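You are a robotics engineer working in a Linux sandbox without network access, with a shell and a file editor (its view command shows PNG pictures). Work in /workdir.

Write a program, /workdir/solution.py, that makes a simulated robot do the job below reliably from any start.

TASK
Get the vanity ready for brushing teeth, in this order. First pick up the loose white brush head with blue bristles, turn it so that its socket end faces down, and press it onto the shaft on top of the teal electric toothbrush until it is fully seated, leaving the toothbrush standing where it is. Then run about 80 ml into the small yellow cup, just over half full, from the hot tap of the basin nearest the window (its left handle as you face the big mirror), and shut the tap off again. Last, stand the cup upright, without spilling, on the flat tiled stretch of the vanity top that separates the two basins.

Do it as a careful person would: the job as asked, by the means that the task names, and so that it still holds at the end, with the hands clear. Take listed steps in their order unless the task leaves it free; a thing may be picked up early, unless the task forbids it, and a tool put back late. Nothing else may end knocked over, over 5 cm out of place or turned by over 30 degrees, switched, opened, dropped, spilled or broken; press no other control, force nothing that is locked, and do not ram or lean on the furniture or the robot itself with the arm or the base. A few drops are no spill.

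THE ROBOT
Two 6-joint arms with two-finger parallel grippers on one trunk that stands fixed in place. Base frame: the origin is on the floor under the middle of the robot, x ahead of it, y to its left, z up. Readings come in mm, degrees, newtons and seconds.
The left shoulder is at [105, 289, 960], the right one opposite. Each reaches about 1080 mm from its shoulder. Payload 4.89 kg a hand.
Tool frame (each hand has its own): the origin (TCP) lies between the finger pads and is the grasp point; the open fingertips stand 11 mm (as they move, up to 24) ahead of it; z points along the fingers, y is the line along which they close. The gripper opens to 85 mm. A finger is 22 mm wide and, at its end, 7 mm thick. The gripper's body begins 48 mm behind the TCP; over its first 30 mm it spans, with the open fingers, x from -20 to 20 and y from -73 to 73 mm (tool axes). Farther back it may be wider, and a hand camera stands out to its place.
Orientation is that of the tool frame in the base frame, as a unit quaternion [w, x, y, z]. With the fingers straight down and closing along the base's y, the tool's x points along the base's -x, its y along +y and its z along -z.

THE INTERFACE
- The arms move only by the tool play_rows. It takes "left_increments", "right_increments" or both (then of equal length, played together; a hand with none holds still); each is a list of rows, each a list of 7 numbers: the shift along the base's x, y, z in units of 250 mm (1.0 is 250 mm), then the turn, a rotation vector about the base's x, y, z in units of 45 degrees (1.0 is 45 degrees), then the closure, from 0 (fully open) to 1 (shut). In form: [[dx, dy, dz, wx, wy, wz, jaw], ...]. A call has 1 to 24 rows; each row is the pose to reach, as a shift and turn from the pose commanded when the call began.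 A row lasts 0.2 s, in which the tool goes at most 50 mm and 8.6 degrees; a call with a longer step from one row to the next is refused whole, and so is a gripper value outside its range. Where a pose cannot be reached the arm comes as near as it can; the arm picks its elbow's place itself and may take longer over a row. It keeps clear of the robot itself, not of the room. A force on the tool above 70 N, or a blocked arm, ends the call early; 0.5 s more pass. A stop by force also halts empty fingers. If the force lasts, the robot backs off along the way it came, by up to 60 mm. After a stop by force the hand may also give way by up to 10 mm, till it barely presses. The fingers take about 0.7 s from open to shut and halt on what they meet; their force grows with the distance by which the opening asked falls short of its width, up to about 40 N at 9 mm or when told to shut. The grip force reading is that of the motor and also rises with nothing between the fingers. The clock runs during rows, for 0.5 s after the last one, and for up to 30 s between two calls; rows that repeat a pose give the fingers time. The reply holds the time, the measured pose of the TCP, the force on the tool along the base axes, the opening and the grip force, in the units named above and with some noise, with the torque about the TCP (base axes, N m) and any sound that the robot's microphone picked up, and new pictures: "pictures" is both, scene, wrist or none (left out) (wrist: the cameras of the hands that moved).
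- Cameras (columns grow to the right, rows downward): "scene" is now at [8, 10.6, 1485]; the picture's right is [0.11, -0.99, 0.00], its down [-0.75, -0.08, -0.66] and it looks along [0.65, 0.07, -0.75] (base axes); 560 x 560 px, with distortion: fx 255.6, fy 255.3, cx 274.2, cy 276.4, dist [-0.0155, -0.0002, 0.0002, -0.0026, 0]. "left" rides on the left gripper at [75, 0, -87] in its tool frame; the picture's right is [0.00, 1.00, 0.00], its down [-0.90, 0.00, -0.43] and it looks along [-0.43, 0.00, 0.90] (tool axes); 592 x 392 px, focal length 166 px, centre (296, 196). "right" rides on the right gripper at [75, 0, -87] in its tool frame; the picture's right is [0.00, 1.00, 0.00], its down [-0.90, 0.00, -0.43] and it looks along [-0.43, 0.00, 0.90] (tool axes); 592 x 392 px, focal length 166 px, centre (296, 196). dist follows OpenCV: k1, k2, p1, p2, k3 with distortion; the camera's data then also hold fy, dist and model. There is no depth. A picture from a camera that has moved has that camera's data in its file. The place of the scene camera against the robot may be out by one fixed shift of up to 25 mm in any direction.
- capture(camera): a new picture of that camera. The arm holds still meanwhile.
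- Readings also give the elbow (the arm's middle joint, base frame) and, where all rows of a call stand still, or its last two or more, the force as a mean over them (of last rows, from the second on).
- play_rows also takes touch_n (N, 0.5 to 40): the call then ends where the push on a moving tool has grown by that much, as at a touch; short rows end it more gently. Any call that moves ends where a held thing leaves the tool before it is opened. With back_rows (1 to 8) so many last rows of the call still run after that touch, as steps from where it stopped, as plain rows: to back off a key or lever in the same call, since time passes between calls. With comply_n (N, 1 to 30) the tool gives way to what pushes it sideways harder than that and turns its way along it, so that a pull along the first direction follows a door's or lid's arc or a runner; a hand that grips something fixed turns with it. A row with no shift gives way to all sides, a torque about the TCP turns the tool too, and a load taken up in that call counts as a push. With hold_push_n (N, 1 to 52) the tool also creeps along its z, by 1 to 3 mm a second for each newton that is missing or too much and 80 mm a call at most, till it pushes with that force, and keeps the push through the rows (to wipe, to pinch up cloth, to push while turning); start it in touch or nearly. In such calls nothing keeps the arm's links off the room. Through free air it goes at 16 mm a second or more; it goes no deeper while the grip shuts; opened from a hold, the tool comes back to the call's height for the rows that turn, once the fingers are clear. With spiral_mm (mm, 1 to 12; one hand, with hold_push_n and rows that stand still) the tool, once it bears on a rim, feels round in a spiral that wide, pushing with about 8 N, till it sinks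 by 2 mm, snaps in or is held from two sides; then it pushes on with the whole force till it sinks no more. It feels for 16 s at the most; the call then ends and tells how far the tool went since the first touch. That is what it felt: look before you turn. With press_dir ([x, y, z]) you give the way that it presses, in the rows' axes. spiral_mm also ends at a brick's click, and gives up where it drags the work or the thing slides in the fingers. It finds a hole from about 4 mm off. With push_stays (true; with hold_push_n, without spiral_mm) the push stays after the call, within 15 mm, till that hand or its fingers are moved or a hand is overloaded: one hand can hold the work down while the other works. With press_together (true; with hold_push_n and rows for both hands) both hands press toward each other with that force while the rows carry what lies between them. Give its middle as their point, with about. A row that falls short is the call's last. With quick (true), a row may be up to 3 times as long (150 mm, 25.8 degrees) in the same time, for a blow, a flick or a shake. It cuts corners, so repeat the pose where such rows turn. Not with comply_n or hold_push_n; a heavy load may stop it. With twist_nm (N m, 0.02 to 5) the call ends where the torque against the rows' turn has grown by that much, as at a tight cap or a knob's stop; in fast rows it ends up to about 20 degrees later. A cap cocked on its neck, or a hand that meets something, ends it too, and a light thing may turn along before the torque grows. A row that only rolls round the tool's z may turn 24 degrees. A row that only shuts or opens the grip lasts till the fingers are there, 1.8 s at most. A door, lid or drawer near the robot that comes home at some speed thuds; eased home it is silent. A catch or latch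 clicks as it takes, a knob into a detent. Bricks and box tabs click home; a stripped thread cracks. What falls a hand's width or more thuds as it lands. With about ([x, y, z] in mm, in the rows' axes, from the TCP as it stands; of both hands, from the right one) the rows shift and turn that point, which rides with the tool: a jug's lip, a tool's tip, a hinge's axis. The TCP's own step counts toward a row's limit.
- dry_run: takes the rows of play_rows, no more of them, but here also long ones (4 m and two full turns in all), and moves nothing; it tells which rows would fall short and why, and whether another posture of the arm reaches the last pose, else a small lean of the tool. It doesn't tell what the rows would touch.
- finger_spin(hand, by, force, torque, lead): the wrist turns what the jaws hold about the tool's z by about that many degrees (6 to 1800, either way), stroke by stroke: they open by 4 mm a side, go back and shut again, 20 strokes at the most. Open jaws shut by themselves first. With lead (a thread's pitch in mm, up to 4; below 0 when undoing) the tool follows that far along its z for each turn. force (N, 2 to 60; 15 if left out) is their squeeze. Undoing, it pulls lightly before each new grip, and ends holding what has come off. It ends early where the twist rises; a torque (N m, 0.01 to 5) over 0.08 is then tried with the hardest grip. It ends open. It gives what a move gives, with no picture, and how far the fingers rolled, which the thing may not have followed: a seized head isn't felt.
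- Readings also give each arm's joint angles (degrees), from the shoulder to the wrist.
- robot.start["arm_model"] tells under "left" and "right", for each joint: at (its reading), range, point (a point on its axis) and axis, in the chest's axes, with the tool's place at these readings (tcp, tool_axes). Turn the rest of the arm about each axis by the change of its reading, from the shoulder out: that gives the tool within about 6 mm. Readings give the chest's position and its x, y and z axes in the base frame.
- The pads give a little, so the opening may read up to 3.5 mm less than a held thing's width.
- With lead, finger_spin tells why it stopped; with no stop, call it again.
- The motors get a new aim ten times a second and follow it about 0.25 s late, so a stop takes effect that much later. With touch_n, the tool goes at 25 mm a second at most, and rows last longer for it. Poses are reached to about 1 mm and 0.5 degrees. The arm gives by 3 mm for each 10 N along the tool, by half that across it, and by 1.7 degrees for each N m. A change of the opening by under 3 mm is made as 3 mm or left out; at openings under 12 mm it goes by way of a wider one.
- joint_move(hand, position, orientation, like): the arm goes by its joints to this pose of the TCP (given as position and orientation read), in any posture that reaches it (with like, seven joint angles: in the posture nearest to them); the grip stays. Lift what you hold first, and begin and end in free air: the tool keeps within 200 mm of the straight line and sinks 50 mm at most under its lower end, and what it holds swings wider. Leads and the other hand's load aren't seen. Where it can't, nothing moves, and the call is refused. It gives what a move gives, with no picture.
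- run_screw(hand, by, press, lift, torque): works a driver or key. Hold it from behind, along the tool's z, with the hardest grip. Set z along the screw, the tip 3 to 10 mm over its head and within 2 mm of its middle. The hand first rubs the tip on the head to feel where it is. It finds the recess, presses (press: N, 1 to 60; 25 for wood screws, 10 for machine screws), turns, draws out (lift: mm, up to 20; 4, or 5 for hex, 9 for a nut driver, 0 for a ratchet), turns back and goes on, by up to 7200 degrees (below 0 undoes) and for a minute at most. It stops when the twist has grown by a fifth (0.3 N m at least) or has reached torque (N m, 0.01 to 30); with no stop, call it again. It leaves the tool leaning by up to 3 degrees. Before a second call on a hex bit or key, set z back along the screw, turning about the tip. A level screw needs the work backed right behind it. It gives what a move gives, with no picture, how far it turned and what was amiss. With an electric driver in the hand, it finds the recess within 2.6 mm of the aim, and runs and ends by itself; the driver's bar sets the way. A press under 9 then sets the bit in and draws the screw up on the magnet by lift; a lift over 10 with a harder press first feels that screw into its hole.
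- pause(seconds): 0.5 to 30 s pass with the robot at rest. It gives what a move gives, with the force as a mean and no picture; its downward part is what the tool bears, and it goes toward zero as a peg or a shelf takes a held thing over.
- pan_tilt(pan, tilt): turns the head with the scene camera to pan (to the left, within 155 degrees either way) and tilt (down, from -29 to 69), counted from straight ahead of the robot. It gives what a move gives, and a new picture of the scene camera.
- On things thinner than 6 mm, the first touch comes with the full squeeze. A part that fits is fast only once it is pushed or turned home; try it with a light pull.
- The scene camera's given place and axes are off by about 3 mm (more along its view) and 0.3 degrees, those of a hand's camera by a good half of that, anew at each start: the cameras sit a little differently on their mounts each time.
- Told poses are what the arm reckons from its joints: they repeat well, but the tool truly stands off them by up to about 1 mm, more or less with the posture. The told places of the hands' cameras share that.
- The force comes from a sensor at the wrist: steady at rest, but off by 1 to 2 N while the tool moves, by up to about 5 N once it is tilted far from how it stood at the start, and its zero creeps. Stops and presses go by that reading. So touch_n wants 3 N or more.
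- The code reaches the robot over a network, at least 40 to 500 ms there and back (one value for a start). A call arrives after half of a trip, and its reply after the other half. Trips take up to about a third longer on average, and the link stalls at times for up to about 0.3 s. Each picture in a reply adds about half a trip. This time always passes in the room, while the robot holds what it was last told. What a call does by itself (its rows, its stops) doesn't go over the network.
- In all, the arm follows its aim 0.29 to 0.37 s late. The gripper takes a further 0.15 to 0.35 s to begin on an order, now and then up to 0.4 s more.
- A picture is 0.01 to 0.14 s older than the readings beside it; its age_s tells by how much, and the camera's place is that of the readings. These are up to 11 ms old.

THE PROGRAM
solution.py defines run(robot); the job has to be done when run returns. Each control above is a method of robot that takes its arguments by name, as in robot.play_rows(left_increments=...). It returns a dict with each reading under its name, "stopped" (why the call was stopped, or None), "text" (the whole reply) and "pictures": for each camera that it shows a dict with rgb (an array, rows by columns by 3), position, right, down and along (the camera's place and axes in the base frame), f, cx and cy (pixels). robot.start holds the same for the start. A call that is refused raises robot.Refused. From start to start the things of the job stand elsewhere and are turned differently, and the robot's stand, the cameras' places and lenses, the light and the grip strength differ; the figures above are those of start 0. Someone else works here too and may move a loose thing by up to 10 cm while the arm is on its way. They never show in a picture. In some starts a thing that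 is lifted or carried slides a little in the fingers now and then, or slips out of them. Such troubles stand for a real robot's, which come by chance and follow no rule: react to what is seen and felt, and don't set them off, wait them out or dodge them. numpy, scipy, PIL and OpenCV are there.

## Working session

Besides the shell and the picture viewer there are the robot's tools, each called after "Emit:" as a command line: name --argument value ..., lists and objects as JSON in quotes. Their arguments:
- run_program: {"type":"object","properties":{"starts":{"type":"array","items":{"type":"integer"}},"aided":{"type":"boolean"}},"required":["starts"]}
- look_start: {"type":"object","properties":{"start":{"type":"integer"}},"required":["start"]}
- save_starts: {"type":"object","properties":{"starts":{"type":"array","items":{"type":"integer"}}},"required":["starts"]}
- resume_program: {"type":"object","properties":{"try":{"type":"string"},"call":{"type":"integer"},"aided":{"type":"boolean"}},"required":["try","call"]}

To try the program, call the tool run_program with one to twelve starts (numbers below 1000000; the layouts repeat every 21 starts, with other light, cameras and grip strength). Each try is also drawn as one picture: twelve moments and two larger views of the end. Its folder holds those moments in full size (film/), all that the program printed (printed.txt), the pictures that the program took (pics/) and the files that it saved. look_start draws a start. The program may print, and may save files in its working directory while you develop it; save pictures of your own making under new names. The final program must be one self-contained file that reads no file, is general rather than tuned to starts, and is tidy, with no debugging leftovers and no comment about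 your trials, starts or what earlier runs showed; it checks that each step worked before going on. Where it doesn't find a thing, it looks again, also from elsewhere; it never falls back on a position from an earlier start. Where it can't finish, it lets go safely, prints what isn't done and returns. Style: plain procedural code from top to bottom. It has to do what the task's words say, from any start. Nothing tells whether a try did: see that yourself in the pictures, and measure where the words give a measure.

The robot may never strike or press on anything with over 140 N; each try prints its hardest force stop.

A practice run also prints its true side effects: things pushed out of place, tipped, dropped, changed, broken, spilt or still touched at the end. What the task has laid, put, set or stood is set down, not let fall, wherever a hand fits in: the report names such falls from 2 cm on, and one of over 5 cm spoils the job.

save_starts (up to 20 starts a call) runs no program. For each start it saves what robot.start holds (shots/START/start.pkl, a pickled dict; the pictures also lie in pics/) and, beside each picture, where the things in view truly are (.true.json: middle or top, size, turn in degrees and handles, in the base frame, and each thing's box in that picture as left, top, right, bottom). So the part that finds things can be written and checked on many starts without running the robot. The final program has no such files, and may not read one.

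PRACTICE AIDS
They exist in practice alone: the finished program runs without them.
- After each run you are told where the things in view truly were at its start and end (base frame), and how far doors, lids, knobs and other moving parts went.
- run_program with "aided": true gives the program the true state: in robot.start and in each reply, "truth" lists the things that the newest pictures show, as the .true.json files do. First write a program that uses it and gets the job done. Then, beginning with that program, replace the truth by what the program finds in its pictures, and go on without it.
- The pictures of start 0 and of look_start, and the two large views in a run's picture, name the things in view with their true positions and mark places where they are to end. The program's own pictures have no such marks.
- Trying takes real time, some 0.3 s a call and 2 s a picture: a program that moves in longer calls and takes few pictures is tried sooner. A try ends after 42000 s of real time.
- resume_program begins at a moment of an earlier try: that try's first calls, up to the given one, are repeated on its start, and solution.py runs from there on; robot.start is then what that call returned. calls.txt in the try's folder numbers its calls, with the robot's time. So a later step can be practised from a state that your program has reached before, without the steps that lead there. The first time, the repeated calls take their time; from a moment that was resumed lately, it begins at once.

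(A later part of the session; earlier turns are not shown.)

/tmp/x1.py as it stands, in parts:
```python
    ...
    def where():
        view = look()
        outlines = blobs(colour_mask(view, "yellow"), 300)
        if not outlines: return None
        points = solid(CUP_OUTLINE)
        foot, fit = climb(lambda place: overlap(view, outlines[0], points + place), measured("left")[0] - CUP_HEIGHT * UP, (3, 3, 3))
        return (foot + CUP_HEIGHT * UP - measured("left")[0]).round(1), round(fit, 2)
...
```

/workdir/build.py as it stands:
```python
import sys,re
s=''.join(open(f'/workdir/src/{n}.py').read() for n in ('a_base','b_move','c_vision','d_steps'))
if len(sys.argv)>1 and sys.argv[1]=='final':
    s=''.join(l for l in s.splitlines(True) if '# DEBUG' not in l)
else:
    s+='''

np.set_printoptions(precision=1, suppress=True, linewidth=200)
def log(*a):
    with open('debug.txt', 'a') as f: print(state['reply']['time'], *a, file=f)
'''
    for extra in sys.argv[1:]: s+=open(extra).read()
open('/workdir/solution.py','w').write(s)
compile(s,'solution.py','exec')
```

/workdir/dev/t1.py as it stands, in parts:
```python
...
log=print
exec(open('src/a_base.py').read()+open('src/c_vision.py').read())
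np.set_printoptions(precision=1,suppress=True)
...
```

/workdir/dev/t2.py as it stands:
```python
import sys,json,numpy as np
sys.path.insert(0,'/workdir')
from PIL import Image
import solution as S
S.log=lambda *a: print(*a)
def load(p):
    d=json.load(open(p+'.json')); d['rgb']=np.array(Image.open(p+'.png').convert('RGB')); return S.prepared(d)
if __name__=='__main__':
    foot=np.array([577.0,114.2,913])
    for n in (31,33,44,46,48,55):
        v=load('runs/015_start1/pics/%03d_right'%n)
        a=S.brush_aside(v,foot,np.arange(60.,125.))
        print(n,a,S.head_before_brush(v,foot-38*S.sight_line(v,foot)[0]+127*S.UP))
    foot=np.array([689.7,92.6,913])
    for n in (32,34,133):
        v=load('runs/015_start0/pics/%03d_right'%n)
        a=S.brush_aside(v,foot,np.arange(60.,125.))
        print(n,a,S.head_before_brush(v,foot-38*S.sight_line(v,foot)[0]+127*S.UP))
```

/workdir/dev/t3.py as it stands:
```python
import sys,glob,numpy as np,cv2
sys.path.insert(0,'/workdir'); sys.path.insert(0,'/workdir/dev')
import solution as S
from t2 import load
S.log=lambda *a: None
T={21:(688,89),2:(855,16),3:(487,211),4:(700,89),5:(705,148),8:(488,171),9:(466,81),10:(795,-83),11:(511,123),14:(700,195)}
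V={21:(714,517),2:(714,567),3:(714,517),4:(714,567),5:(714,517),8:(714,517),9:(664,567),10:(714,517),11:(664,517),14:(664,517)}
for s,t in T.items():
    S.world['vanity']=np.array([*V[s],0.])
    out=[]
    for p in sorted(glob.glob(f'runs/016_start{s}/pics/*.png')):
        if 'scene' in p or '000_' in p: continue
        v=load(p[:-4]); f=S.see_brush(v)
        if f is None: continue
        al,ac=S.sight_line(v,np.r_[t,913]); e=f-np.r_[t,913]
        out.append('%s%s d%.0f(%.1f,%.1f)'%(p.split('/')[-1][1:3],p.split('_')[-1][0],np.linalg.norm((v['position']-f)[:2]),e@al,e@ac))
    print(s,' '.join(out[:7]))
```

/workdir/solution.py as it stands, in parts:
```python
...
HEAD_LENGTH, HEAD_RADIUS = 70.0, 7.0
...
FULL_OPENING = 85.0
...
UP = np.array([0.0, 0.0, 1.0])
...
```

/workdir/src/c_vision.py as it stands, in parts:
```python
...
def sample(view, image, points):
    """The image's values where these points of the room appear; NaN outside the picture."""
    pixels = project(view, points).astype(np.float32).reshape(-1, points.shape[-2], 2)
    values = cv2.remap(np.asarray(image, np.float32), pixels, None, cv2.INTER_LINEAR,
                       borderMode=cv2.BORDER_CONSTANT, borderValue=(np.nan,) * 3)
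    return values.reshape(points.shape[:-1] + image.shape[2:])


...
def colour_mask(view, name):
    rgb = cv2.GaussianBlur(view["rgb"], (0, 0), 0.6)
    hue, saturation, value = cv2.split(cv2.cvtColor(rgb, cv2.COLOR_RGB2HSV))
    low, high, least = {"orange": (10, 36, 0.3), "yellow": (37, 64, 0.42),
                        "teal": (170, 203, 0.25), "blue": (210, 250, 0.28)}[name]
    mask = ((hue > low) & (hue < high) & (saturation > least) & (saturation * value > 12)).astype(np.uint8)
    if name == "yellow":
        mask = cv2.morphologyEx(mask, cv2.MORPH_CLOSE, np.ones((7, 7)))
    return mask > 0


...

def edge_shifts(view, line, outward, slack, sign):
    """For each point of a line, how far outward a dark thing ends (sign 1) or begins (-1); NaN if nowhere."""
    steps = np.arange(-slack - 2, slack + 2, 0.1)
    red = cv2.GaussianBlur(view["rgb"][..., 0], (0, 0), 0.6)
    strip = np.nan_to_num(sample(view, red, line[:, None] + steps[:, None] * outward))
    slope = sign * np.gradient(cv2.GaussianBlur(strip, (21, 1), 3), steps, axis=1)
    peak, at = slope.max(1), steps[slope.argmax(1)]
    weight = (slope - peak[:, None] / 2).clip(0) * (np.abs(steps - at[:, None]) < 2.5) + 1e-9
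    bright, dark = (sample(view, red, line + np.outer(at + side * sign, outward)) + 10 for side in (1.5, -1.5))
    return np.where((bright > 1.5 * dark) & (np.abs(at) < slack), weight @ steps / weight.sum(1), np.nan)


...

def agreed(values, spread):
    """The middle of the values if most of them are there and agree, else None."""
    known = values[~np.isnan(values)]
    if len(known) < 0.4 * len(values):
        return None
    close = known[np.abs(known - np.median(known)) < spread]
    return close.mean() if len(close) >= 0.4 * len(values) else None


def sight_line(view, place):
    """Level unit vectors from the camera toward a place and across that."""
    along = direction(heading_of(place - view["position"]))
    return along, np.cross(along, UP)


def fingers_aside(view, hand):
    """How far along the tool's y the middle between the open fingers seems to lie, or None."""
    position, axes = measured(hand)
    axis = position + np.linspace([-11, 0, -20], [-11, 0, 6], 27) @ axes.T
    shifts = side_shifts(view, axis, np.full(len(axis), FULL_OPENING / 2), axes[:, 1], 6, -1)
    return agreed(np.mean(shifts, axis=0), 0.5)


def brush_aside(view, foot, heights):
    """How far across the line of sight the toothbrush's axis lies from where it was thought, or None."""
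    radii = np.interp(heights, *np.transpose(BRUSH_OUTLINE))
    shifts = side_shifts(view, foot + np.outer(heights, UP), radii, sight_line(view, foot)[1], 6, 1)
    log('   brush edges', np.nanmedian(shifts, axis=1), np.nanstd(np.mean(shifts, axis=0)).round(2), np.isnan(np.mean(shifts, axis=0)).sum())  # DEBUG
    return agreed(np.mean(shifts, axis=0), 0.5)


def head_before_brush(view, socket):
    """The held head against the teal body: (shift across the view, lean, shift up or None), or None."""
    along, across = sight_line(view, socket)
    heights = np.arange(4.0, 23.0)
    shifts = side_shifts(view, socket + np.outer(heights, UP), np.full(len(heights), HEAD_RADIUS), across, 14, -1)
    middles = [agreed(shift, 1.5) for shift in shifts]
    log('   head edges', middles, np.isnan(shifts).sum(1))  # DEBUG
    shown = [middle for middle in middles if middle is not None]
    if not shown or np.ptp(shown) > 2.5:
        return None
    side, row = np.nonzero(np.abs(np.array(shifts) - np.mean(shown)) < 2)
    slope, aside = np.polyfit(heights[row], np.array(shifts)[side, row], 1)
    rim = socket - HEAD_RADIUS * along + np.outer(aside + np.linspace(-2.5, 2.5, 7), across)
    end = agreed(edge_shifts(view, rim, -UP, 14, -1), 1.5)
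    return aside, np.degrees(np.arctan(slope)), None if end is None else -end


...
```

View /tmp/m.png

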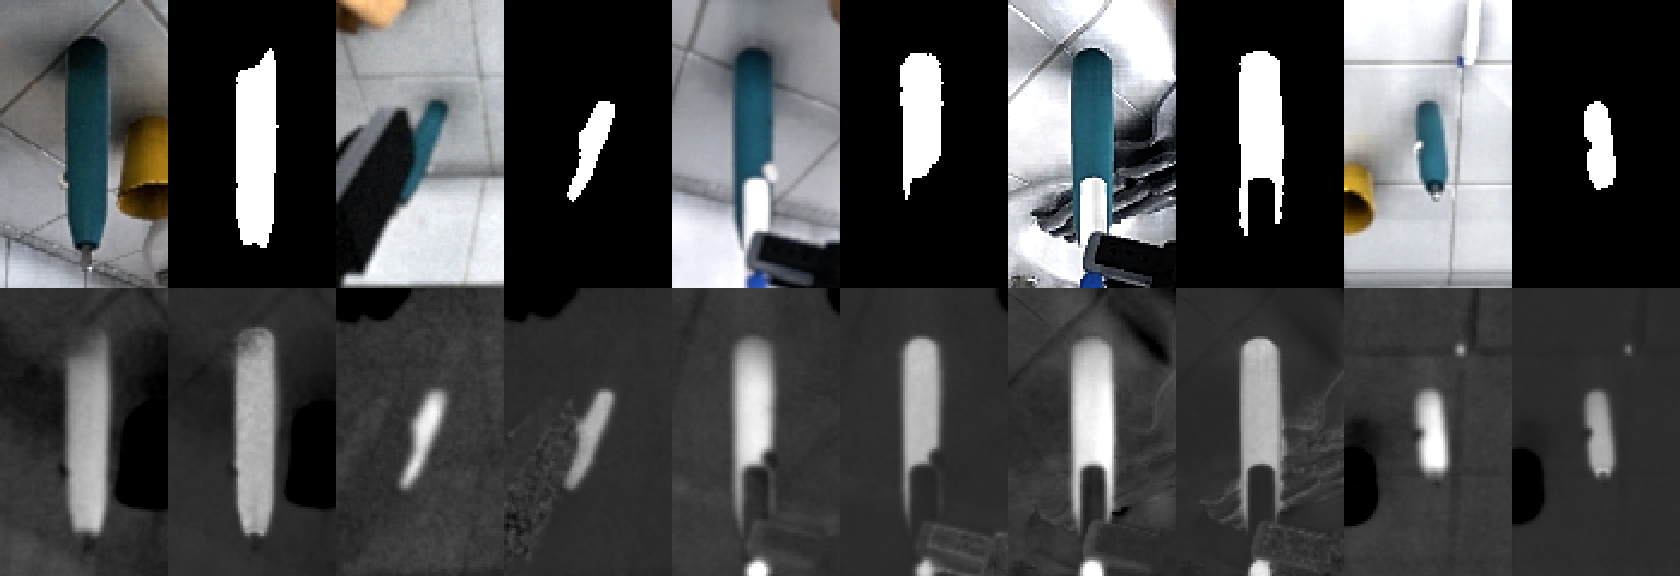

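```bash
cd /workdir && python - <<'EOF'
p='src/c_vision.py'; s=open(p).read()
s=s.replace('"teal": (170, 203, 0.25)','"teal": (140, 203, 0.28)').replace('(saturation * value > 12)','(saturation * value > 7)')
a=s.index('def edge_shifts'); b=s.index('def agreed')
s=s[:a]+'''def tealness(view):
    red, green, blue = cv2.split(cv2.GaussianBlur(view["rgb"], (0, 0), 0.6))
    return (green + blue) / 2 - red


def edge_shifts(view, image, line, outward, slack):
    """For each point of a line, how far outward the image rises most steeply; NaN if it hardly does."""
    steps = np.arange(-slack - 2, slack + 2, 0.1)
    strip = np.nan_to_num(sample(view, image, line[:, None] + steps[:, None] * outward))
    slope = np.gradient(cv2.GaussianBlur(strip, (21, 1), 3), steps, axis=1)
    peak, at = slope.max(1), steps[slope.argmax(1)]
    weight = (slope - peak[:, None] / 2).clip(0) * (np.abs(steps - at[:, None]) < 2.5) + 1e-9
    log('      peaks', np.percentile(peak, [10, 50, 90]))  # DEBUG
    return np.where((peak > 3) & (np.abs(at) < slack), weight @ steps / weight.sum(1), np.nan)


def side_shifts(view, image, axis, radii, across, slack):
    """How far the two edges of a round thing lie along across from where its axis would put them."""
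    return np.array([side * edge_shifts(view, image, axis + side * np.outer(radii, across), side * across, slack)
                     for side in (-1, 1)])


'''+s[b:]
s=s.replace('''side_shifts(view, axis, np.full(len(axis), FULL_OPENING / 2), axes[:, 1], 6, -1)''','''side_shifts(view, -view["rgb"].mean(2), axis, np.full(len(axis), FULL_OPENING / 2), axes[:, 1], 6)''')
s=s.replace('''side_shifts(view, foot + np.outer(heights, UP), radii, sight_line(view, foot)[1], 6, 1)''','''side_shifts(view, -tealness(view), foot + np.outer(heights, UP), radii, sight_line(view, foot)[1], 20)''')
s=s.replace('''    heights = np.arange(4.0, 23.0)
    shifts = side_shifts(view, socket + np.outer(heights, UP), np.full(len(heights), HEAD_RADIUS), across, 14, -1)''','''    teal, heights = tealness(view), np.arange(3.0, 21.0)
    shifts = side_shifts(view, teal, socket + np.outer(heights, UP), np.full(len(heights), HEAD_RADIUS), across, 14)''')
s=s.replace('edge_shifts(view, rim, -UP, 14, -1)','edge_shifts(view, teal, rim, -UP, 14)')
s=s.replace('np.abs(np.array(shifts) - np.mean(shown))','np.abs(shifts - np.mean(shown))').replace('np.array(shifts)[side, row]','shifts[side, row]')
open(p,'w').write(s)
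EOF
cp solution.py /tmp/old_sol.py; python build.py; python dev/t3.py; cat > dev/t5.py <<'EOF'
import sys,glob,numpy as np,cv2,warnings
warnings.simplefilter('ignore')
sys.path.insert(0,'/workdir'); sys.path.insert(0,'/workdir/dev'); sys.path.insert(0,'/tmp')
import solution as S, old_sol as O
from t2 import load
L=[]
S.log=lambda *a: L.append(a) ; O.log=lambda *a: None
T={0:(687,90),1:(575,112),21:(688,89),2:(855,16),3:(487,211),4:(700,89),5:(705,148),8:(488,171),9:(466,81),10:(795,-83),11:(511,123),14:(700,195)}
r=lambda x: None if x is None else (round(float(x),2) if np.isscalar(x) else [r(y) for y in x])
for s,t in T.items():
    n=0
    for p in sorted(glob.glob(f'runs/01[56]_start{s}/pics/*.png')):
        if 'scene' in p or '000_' in p: continue
        v=load(p[:-4]); foot=np.r_[t,913.]; d=np.linalg.norm((v['position']-foot)[:2]); z=v['position'][2]
        if 'right' in p and abs(d-240)<25:
            a=O.brush_aside(v,foot,np.arange(60.,125.)); L.clear(); b=S.brush_aside(v,foot,np.arange(60.,125.))
            f=foot+(b or 0)*S.sight_line(v,foot)[1]; sock=f-38*S.sight_line(v,f)[0]+127*S.UP
            h0=O.head_before_brush(v,sock); h1=S.head_before_brush(v,sock)
            if h0 or h1:
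                n+=1
                if n<4: print(s,p[-13:-4],r(a),r(b),'head',r(h0),r(h1),[int(l[1][1]) for l in L if 'peaks' in l[0]])
        elif 'left' in p and d<150 and abs(z-1085)<25 and n>0:
            a=O.brush_aside(v,foot,np.arange(110.,146.)); L.clear(); b=S.brush_aside(v,foot,np.arange(110.,146.))
            print(s,p[-12:-4],'holder',r(a),r(b),[int(l[1][1]) for l in L if 'peaks' in l[0]]); n=10
EOF
python dev/t5.py
```

```text
21 05l d329(-0.4,-2.0) 08l d169(1.6,1.3) 12l d168(0.8,1.1) 30l d168(0.7,0.9) 48l d169(1.1,0.7) 63r d241(1.7,1.2) 99r d242(2.3,1.3)
2 04l d470(-6.3,4.0) 07l d366(-12.6,4.5) 09l d241(-1.9,2.8) 11l d370(-9.6,4.8) 14l d241(-1.2,2.5) 31r d246(2.2,0.5) 83r d246(2.5,1.1)
3 05l d205(-4.1,0.8) 08l d85(0.4,1.9) 12l d85(0.7,1.8) 28r d241(1.0,0.7) 32r d241(1.5,1.2) 35r d240(0.7,1.0) 39r d241(1.4,1.3)
4 05l d331(-4.6,2.6) 08l d191(-5.2,2.3) 10l d80(-0.3,-0.1) 12l d190(-4.6,2.5) 16l d184(-7.3,2.0) 27r d252(10.5,-2.0) 29r d238(10.2,-1.4)
5 05l d276(-9.4,3.7) 08l d182(-8.5,-1.3) 12l d182(-8.5,-0.9) 28r d249(2.2,1.2) 64r d250(2.2,1.6)
8 05l d239(-6.2,4.1) 22l d265(1.1,-2.5) 44r d242(0.2,1.3) 72r d243(1.4,2.0)
9 05l d333(-2.2,0.8) 08l d97(-1.5,2.0) 12l d97(-1.2,2.0) 33r d243(1.1,0.7) 60r d243(1.6,1.4)
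10 05l d529(-1.4,-0.0) 08l d341(-3.0,1.6) 10l d234(0.4,0.1) 13l d342(-2.5,1.8) 28r d246(3.1,-0.4) 36r d238(0.5,-0.3) 43r d241(1.4,-0.1)
11 05l d282(-3.1,1.0) 20l d158(-0.4,0.9) 26l d69(-2.5,1.5) 38r d240(0.8,0.2) 65r d240(0.3,-0.5)
14 05l d235(-5.5,0.7) 08l d237(-4.5,1.6) 10l d110(-0.8,1.4) 12l d236(-4.9,1.8) 28r d238(-1.9,1.1) 51r d238(-2.1,1.9) 75l d162(1.1,0.0)
0 032_right 0.26 0.33 head [-2.36, -0.24, 0.67] [-5.69, -4.87, 0.75] [7, 17, 8, 13, 9]
0 034_right 0.27 0.38 head [-0.1, 0.2, 1.54] [-0.49, 2.78, 1.02] [6, 13, 7, 11, 9]
0 038_left holder 0.34 0.38 [5, 10]
0 136_left holder 0.16 0.19 [5, 10]
1 031_right -0.24 None head [4.89, -4.19, 2.47] [3.84, -2.51, 1.99] [5, 4, 6, 2, 8]
1 033_right -0.43 None head [12.14, -5.62, None] [12.49, -7.72, 2.77] [5, 3, 4, 2, 3]
1 035_right -0.48 -0.87 head [12.41, -4.53, None] [11.94, -6.27, None] [5, 4, 4, 5, 2]
1 059_left holder 0.21 0.34 [9, 25]
21 067_right 1.76 1.9 head [0.01, -0.27, -0.7] [-6.71, -2.02, 0.27] [5, 12, 4, 11, 3]
21 071_left holder 0.62 0.69 [7, 10]
2 035_right 1.23 0.88 head [-0.09, 0.67, 3.55] [0.02, -1.06, 2.76] [4, 3, 3, 2, 5]
2 038_left holder 1.3 1.49 [5, 9]
3 028_right None 0.34 head [-3.96, 0.78, None] None [9, 7, 2, 1]
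3 032_right None 0.57 head [-0.32, 0.07, -2.29] [-0.17, -0.3, -2.63] [8, 8, 11, 11, 10]
3 039_right None 0.54 head [0.19, 0.14, -2.6] [0.16, -0.0, -2.87] [8, 8, 12, 12, 9]
4 029_right -1.07 -1.46 head [-10.24, 1.94, None] None [6, 4, 3, 3]
4 033_right -1.1 -1.93 head [-2.55, -0.79, 11.71] [-4.57, 7.19, 11.43] [5, 4, 2, 7, 7]
4 035_right -1.16 -1.94 head [0.3, -0.06, 9.79] [0.23, -0.05, 9.37] [5, 4, 4, 5, 6]
4 039_left holder 1.75 1.81 [3, 7]
4 049_left holder 1.67 1.63 [3, 7]
4 062_left holder 1.89 None [2, 6]
4 072_left holder 1.49 None [2, 7]
4 083_left holder 1.81 None [2, 8]
5 032_right 1.32 1.08 head [0.84, -0.6, 3.87] [0.77, -0.36, 3.58] [5, 4, 3, 3, 6]
5 035_left holder -0.17 -0.22 [7, 13]
8 048_right 2.31 1.89 head [0.17, 1.58, -1.8] [0.2, 1.27, -2.47] [4, 3, 4, 3, 6]
8 051_left holder -4.12 -3.89 [11, 19]
9 037_right 1.69 None head [1.17, 0.06, -14.1] [1.42, 0.31, -14.2] [9, 5, 5, 6, 8]
9 039_right 1.7 None head [1.18, 0.04, -14.15] [1.4, 0.54, -14.15] [9, 5, 5, 6, 7]
9 043_left holder -0.19 -0.09 [27, 30]
10 032_right None None head [-1.93, 0.78, -2.93] [-1.18, -0.18, -3.59] [4, 5, 2, 4, 7]
10 039_right None None head [-1.88, -0.87, -4.29] [-1.24, -0.95, -5.06] [4, 4, 2, 5, 6]
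10 047_right None None head [-1.76, -0.2, -3.67] [-1.2, -0.59, -4.44] [4, 4, 2, 5, 6]
11 042_right -0.07 -0.39 head [-0.39, -0.39, -0.78] [-0.51, -0.17, -1.41] [6, 5, 2, 7, 7]
11 046_left holder 0.05 0.4 [8, 21]
14 028_right 2.14 1.31 head [-7.83, 7.98, None] None [7, 4, 2, 3]
14 032_right 2.1 None head [1.8, -0.09, -3.02] [1.67, 1.1, -3.95] [4, 3, 4, 5, 4]
14 035_left holder 0.64 0.93 [4, 16]
14 077_left holder None None [36, 9]
```

```bash
cd /workdir && for s in 21 2 5 8 9 11 14; do echo "== $s"; grep "sight\|holder\|poke\|depth\|snap\|proud\|top at" runs/016_start$s/debug.txt | sed 's/np.float64//g' | sed -E 's/([0-9]\.[0-9]{2})[0-9]+/\1/g' | cut -c1-120; done
```

```text
== 21
90.1    sight 0.89 ((1.12), (-0.32), (-2.78))
93.7    holder 2.29 [691.3  89.7 913. ] [45.6 -0.  34.2] 75
108.8    poke [0. 0. 0.] [-0.1  0.4 -6. ] -0.2 [1.8, 0.5, 0.6]
114.2    depth 12.33
116.3    push 1114.4 [1.7, -0.7, 13.8] ['heard: snap']
== 2
40.0    sight 0.84 ((0.35), (0.89), (1.56))
43.2    holder 3.36 [858.1  17.2 913. ] [41.6 -0.  32.3] 75
50.6    poke [0. 0. 0.] [ 0.4 -0.5 -1.5] -0.4 [-3.5, 6.1, 0.9]
58.8    poke [ 0.9 -0.9  0. ] [ 0.9 -0.8 -1.4] -0.9 [-3.4, 6.1, 0.5]
65.1    poke [-0.9  0.9  0. ] [-0.9  1.4 -1.2] -0.7 [-3.9, 6.5, 0.8]
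73.9    poke [0.9 0.9 0. ] [ 0.9  1.4 -6.1] -0.8 [-3.8, 5.7, 0.5]
78.7    depth 12.30
80.6    push 1110.5 [-4.1, 7.6, 10.8] ['heard: snap']
== 5
42.6    sight 0.46 ((0.60), (-0.63), (1.81))
46.5    holder 4.20 [708.4 149.4 913. ] [42.2  0.  28. ] 80
59.0    poke [0. 0. 0.] [-0.   0.2 -5.2] 1.6 [2.8, 1.5, 0.7]
63.7    depth 11.03
66.5    push 1108.3 [4.6, 1.5, 21.7] ['heard: snap']
== 8
57.0    sight 0.73 ((0.74), (1.60), (-1.93))
60.2    holder -1.43 [490.3 170.1 913. ] [44.8 -0.  33.6] 75
67.4    poke [0. 0. 0.] [-0.6  0.2 -6.8] -2.1 [0.0, -1.4, -2.4]
71.2    depth 12.61
74.2    push 1112.8 [-0.2, 0.2, 15.1] ['heard: snap']
== 9
49.6    sight 0.85 ((0.79), (0.07), None)
51.2    sight 0.01 ((0.14), (0.04), (0.22))
55.0    holder 0.59 [467.8  80.3 913. ] [42.6 -0.  33.3] 75
59.6    poke [0. 0. 0.] [ 0.   0.4 -5.2] -5.7 [0.8, 0.0, -5.1]
64.2    depth 10.75
67.6    push 1111.9 [0.1, 1.1, 8.6] ['heard: snap']
== 11
60.8    sight -0.03 ((-0.15), (-0.35), (-1.24))
65.2    holder 1.41 [511.5 123.6 913. ] [44.5  0.  32.4] 75
71.5    poke [0. 0. 0.] [-0.   0.1 -6.2] -1.5 [-1.1, 1.9, -1.0]
76.5    depth 11.77
80.3    push 1112.6 [-1.4, 3.2, 13.5] ['heard: snap']
== 14
41.0    sight 0.94 ((0.97), (-0.09), (-2.57))
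44.4    holder -0.07 [701.  193.1 913. ] [45.4  0.  34. ] 75
48.5    poke [0. 0. 0.] [-0.1  0.2 -6.8] -0.6 [0.9, 0.4, 3.0]
52.6    depth 13.46
54.6    push 1112.9 [0.9, 1.0, 11.8] ['heard: snap']
```

```bash
cd /workdir && python - <<'EOF'
p='src/c_vision.py'; s=open(p).read()
a=s.index('def tealness'); b=s.index('def agreed')
s=s[:a]+'''def edge_shifts(view, line, outward, slack, sign, teal=True):
    """For each point of a line, how far outward a teal or black thing ends (sign 1) or begins (-1); else NaN."""
    steps = np.arange(-slack - 4, slack + 4, 0.1)
    strip = sample(view, cv2.GaussianBlur(view["rgb"], (0, 0), 0.6), line[:, None] + steps[:, None] * outward)
    red, green, blue = cv2.split(cv2.GaussianBlur(np.nan_to_num(strip), (21, 1), 3))
    slope = sign * np.gradient(red, steps, axis=1)
    colour = (green + blue) / 2 - red if teal else -red
    change = sign * (np.roll(colour, 25, axis=1) - np.roll(colour, -25, axis=1))
    strength = slope.clip(0) * change.clip(0) * (np.abs(steps) < slack)
    near = np.abs(steps - steps[strength.argmax(1), None]) < 2.5
    weight = (slope - (slope * near).max(1, keepdims=True) / 2).clip(0) * near + 1e-9
    log('      peaks', np.percentile(strength.max(1), [10, 50, 90]))  # DEBUG
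    return np.where(strength.max(1) > 40, weight @ steps / weight.sum(1), np.nan)


def side_shifts(view, axis, radii, across, slack, sign, teal=True):
    """How far the two edges of a round thing lie along across from where its axis would put them."""
    return np.array([side * edge_shifts(view, axis + side * np.outer(radii, across), side * across, slack, sign, teal)
                     for side in (-1, 1)])


'''+s[b:]
s=s.replace('''side_shifts(view, -view["rgb"].mean(2), axis, np.full(len(axis), FULL_OPENING / 2), axes[:, 1], 6)''','''side_shifts(view, axis, np.full(len(axis), FULL_OPENING / 2), axes[:, 1], 6, -1, teal=False)''')
s=s.replace('''side_shifts(view, -tealness(view), foot + np.outer(heights, UP), radii, sight_line(view, foot)[1], 20)''','''side_shifts(view, foot + np.outer(heights, UP), radii, sight_line(view, foot)[1], 22, 1)''')
s=s.replace('''    teal, heights = tealness(view), np.arange(3.0, 21.0)
    shifts = side_shifts(view, teal, socket + np.outer(heights, UP), np.full(len(heights), HEAD_RADIUS), across, 14)''','''    heights = np.arange(3.0, 21.0)
    shifts = side_shifts(view, socket + np.outer(heights, UP), np.full(len(heights), HEAD_RADIUS), across, 14, -1)''')
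s=s.replace('edge_shifts(view, teal, rim, -UP, 14)','edge_shifts(view, rim, -UP, 14, -1)')
open(p,'w').write(s)
EOF
python build.py; python dev/t5.py
```

```text
0 028_right 0.27 0.27 head None [11.42, 3.19, 2.31] [946, 917, 24, 71, 45]
0 032_right 0.26 0.29 head [-2.32, -0.23, 0.67] None [934, 1504, 135, 1778]
0 034_right 0.27 0.27 head [-0.02, 0.22, 1.54] [-0.02, 0.24, 1.54] [674, 1076, 800, 683, 1858]
0 038_left holder 0.34 0.34 [747, 1253]
0 136_left holder 0.16 0.16 [776, 1135]
1 031_right -0.24 -0.29 head [5.13, -4.19, 2.46] [5.14, -4.29, 2.46] [676, 409, 1094, 20, 1191]
1 033_right -0.43 -0.42 head [12.49, -5.63, None] [13.04, -6.67, 2.95] [669, 375, 926, 43, 153]
1 035_right -0.48 -0.47 head [12.07, -4.5, None] [12.23, -5.28, 3.0] [749, 451, 854, 27, 92]
1 059_left holder 0.21 0.21 [1606, 3162]
21 067_right 1.76 1.76 head [0.12, -0.27, -0.7] None [388, 956, 150, 93]
21 071_left holder 0.62 0.62 [1271, 1661]
2 035_right 1.23 1.21 head [-0.38, 0.69, 3.55] [-0.3, 0.27, 3.54] [364, 269, 525, 210, 702]
2 038_left holder 1.3 1.3 [686, 1099]
3 028_right None 1.88 head [-5.26, 0.8, None] None [217, 786, 27, 0]
3 032_right None 0.24 head [-0.05, 0.08, -2.28] [-0.04, 0.04, -2.28] [315, 1360, 1826, 2078, 2102]
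3 039_right None 0.9 head [-0.11, 0.14, -2.6] [-0.07, -0.03, -2.61] [280, 1561, 2130, 2384, 1711]
4 029_right -1.07 -1.07 head [-10.9, 4.31, None] None [519, 388, 3, 3]
4 033_right -1.1 -0.81 head [-3.46, -0.86, 11.7] [-2.97, -0.49, 11.7] [417, 422, 165, 997, 1173]
4 035_right -1.16 -0.82 head [-0.62, -0.12, 9.79] [-0.6, -0.21, 9.79] [421, 409, 459, 641, 1024]
4 039_left holder 1.75 1.75 [295, 763]
4 049_left holder 1.67 1.67 [401, 743]
4 062_left holder 1.89 1.89 [138, 602]
4 072_left holder 1.49 1.48 [88, 642]
4 083_left holder 1.81 1.81 [284, 853]
5 032_right 1.32 1.14 head [0.79, -0.61, 3.87] [0.77, -0.43, 3.87] [428, 423, 443, 284, 883]
5 035_left holder -0.17 -0.2 [1296, 2174]
8 048_right 2.31 2.15 head [-0.05, 1.58, -1.8] [0.01, 1.31, -1.81] [360, 389, 422, 315, 904]
8 051_left holder -4.12 -4.12 [1723, 2910]
9 037_right 1.69 None head [1.17, 0.06, -14.1] [1.18, -0.0, -14.07] [1118, 667, 869, 954, 1531]
9 039_right 1.7 None head [1.18, 0.04, -14.15] [1.18, 0.02, -14.09] [1055, 620, 806, 851, 1365]
9 043_left holder -0.19 -0.19 [3916, 4563]
10 028_right 0.2 0.19 head None [16.11, -0.62, None] [271, 273, 34, 15, 0]
10 032_right None None head [-1.93, 0.78, -2.93] [-1.83, 0.29, -2.93] [433, 400, 192, 544, 977]
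10 039_right None None head [-1.88, -0.87, -4.29] [-1.89, -0.86, -4.3] [394, 295, 191, 552, 706]
11 038_right 0.12 0.1 head [5.48, -3.06, None] None [774, 476, 3, 23]
11 042_right -0.07 -0.02 head [-0.71, -0.35, -0.77] [-0.72, -0.31, -0.78] [890, 682, 251, 1052, 1496]
11 046_left holder 0.05 0.05 [1304, 1514]
14 028_right 2.14 2.12 head [-8.78, 9.59, None] None [697, 614, 6, 4]
14 032_right 2.1 None head [1.8, -0.09, -3.02] [1.81, -0.13, -3.02] [387, 504, 591, 735, 836]
14 035_left holder 0.64 0.65 [406, 1145]
14 077_left holder None None [464, 1123]
```

```bash
cd /workdir && python - <<'EOF'
p='src/c_vision.py'; s=open(p).read()
a=s.index('def edge_shifts'); b=s.index('def sight_line')
s=s[:a]+'''def edge_shifts(view, points, outward, slack, sign, teal=True):
    """For each point, how far outward a teal or black thing ends (sign 1) or begins (-1); NaN if nowhere."""
    steps = np.arange(-slack - 4, slack + 4, 0.1)
    strip = sample(view, cv2.GaussianBlur(view["rgb"], (0, 0), 0.6),
                   points[:, None] + steps[:, None] * outward[..., None, :])
    red, green, blue = cv2.split(cv2.GaussianBlur(np.nan_to_num(strip), (21, 1), 3))
    slope = sign * np.gradient(red, steps, axis=1)
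    colour = (green + blue) / 2 - red if teal else -red
    change = sign * (np.roll(colour, 25, axis=1) - np.roll(colour, -25, axis=1))
    strength = slope.clip(0) * change.clip(0) * (np.abs(steps) < slack)
    near = np.abs(steps - steps[strength.argmax(1), None]) < 2.5
    weight = (slope - (slope * near).max(1, keepdims=True) / 2).clip(0) * near + 1e-9
    peaks = strength.max(1)
    return np.where(peaks > max(50, 0.2 * np.percentile(peaks, 80)), weight @ steps / weight.sum(1), np.nan)


def side_shifts(view, axis, radii, across, slack, sign, teal=True):
    """How far the two edges of a round thing lie along across from where its axis would put them."""
    sides = np.repeat([-1, 1], len(axis))
    outward = np.outer(sides, across)
    points = np.tile(axis, (2, 1)) + np.tile(radii, 2)[:, None] * outward
    return (sides * edge_shifts(view, points, outward, slack, sign, teal)).reshape(2, -1)


def agreed(values, spread):
    """The mean of the largest group of like values, or None if that is under a third of them."""
    alike = np.abs(values[:, None] - values) < spread
    group = alike[alike.sum(1).argmax()]
    return values[group].mean() if group.mean() > 1 / 3 else None


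'''+s[b:]
s=s.replace('''    if not shown or np.ptp(shown) > 2.5:
        return None
    side, row = np.nonzero(np.abs(shifts - np.mean(shown)) < 2)
''','''    if not shown:
        return None
    side, row = np.nonzero(np.abs(shifts - min(shown, key=abs)) < 2)
''')
open(p,'w').write(s)
EOF
python build.py; sed -i 's/np.arange(60.,125.)); L.clear(); b=S.brush_aside(v,foot,np.arange(60.,125.))/np.arange(60.,125.)); L.clear(); b=S.brush_aside(v,foot,np.arange(25.,76.))/' dev/t5.py; python dev/t5.py | grep -v holder; python - <<'EOF'
import sys,glob,re,json,numpy as np
sys.path.insert(0,'/workdir'); sys.path.insert(0,'/workdir/dev')
import solution as S
from t2 import load
S.log=lambda *a:None
for d in sorted(glob.glob('/workdir/runs/016_start*')):
    out=[]
    for p in [p for p in sorted(glob.glob(d+'/pics/*left.png'))][1:4]:
        v=load(p[:-4]); ax=v['axes']
        # tool axes from the camera's
        y=ax[0]; z=-0.43*ax[1]+0.9*ax[2]; z/=np.linalg.norm(z); x=np.cross(y,z); R=np.c_[x,y,z]
        pos=v['position']-R@S.CAMERA_MOUNT
        S.measured=lambda h:(pos,R)
        out.append(S.fingers_aside(v,'left'))
    print(d[-8:],[None if o is None else round(o,2) for o in out],[re.sub(r'(\.\d\d)\d+',r'\1',l.replace('np.float64','')).strip() for l in open(d+'/debug.txt') if 'fingers' in l])
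EOF
```

```text
0 028_right 0.27 0.86 head None [10.89, 3.38, 2.39] []
0 032_right 0.26 0.57 head [-2.57, -0.23, 0.67] [-2.49, -0.54, 0.67] []
0 034_right 0.27 0.54 head [-0.25, 0.23, 1.54] [-0.25, 0.24, 1.54] []
1 031_right -0.24 -0.37 head [5.2, -4.2, 2.46] [5.28, -4.56, 2.46] []
1 033_right -0.43 -0.44 head [12.51, -5.61, None] [12.63, -6.28, 2.91] []
1 035_right -0.48 -0.52 head [12.11, -4.52, None] [12.26, -5.29, 3.0] []
21 063_right 1.96 2.0 head None [8.93, 15.76, None] []
21 067_right 1.76 1.89 head [0.01, -0.27, -0.7] [-0.38, 0.86, -0.67] []
2 035_right 1.23 1.31 head [-0.46, 0.69, 3.54] [-0.37, 0.2, 3.54] []
3 028_right None 0.94 head [-4.46, 0.78, None] None []
3 032_right None 1.36 head [-0.99, 0.08, -2.29] [-0.98, 0.03, -2.29] []
3 039_right None 1.37 head [-0.5, 0.14, -2.6] [-0.46, -0.03, -2.61] []
4 029_right -1.07 -0.72 head [-11.22, 4.44, None] None []
4 033_right -1.1 -1.27 head [-3.44, 0.16, 11.72] [-4.28, 3.51, 11.83] []
4 035_right -1.16 -1.27 head [-0.26, -0.07, 9.79] [0.71, -3.59, 9.82] []
5 032_right 1.32 1.19 head [0.75, -0.62, 3.87] [0.72, -0.43, 3.87] []
8 048_right 2.31 2.24 head [-0.13, 1.59, -1.8] [-0.07, 1.31, -1.8] []
9 037_right 1.69 2.07 head [-0.58, 0.07, None] [-0.57, 0.0, -14.07] []
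9 039_right 1.7 2.07 head [-0.57, 0.05, None] [-0.56, 0.01, -14.09] []
10 032_right None 0.23 head [-2.12, 0.79, -2.93] [-2.02, 0.29, -2.93] []
10 039_right None 0.1 head [-1.97, -0.87, -4.28] [-1.97, -0.85, -4.29] []
10 047_right None -0.02 head [-1.74, -0.21, -3.67] [-1.7, -0.4, -3.67] []
11 038_right 0.12 0.25 head [5.35, -3.06, None] None []
11 042_right -0.07 0.28 head [-0.97, -0.32, -0.78] [-0.97, -0.34, -0.78] []
14 028_right 2.14 2.38 head [-9.0, 9.59, None] None []
14 032_right 2.1 2.18 head [-0.04, -0.06, -3.03] [-0.03, -0.11, -3.02] []
_start10 [np.float64(-0.75), np.float64(-0.75), None] ['14.3 fingers [(-1.94), (-1.72), (0.23)]']
_start11 [np.float64(-0.4), np.float64(-0.39), np.float64(-0.27)] ['14.8 fingers [(0.20), (0.60), (0.87)]']
_start14 [np.float64(0.13), np.float64(0.11), np.float64(0.34)] ['12.8 fingers [(-0.06), (-0.16), (-0.09)]']
6_start2 [np.float64(-1.5), np.float64(-1.3), np.float64(-1.45)] ['10.4 fingers [(-0.94), None, (-1.11)]']
_start21 [np.float64(-0.75), np.float64(-0.82), np.float64(-0.82)] ['13.7 fingers [(-1.22), (-1.07), (-1.55)]']
6_start3 [np.float64(0.62), np.float64(0.63), None] ['14.1 fingers [(1.41), (1.27), (1.73)]']
6_start4 [np.float64(-0.68), np.float64(-0.61), np.float64(-0.55)] ['12.4 fingers [(-1.59), (-1.58), (-1.70)]']
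6_start5 [np.float64(1.19), np.float64(1.22), None] ['14.1 fingers [(0.96), (0.91), None]']
6_start8 [np.float64(1.77), np.float64(1.79), None] ['12.3 fingers [(2.12), (1.71), (1.72)]']
6_start9 [np.float64(0.8), np.float64(0.75), np.float64(0.8)] ['13.5 fingers [(-0.49), (0.05), (-0.00)]']
```

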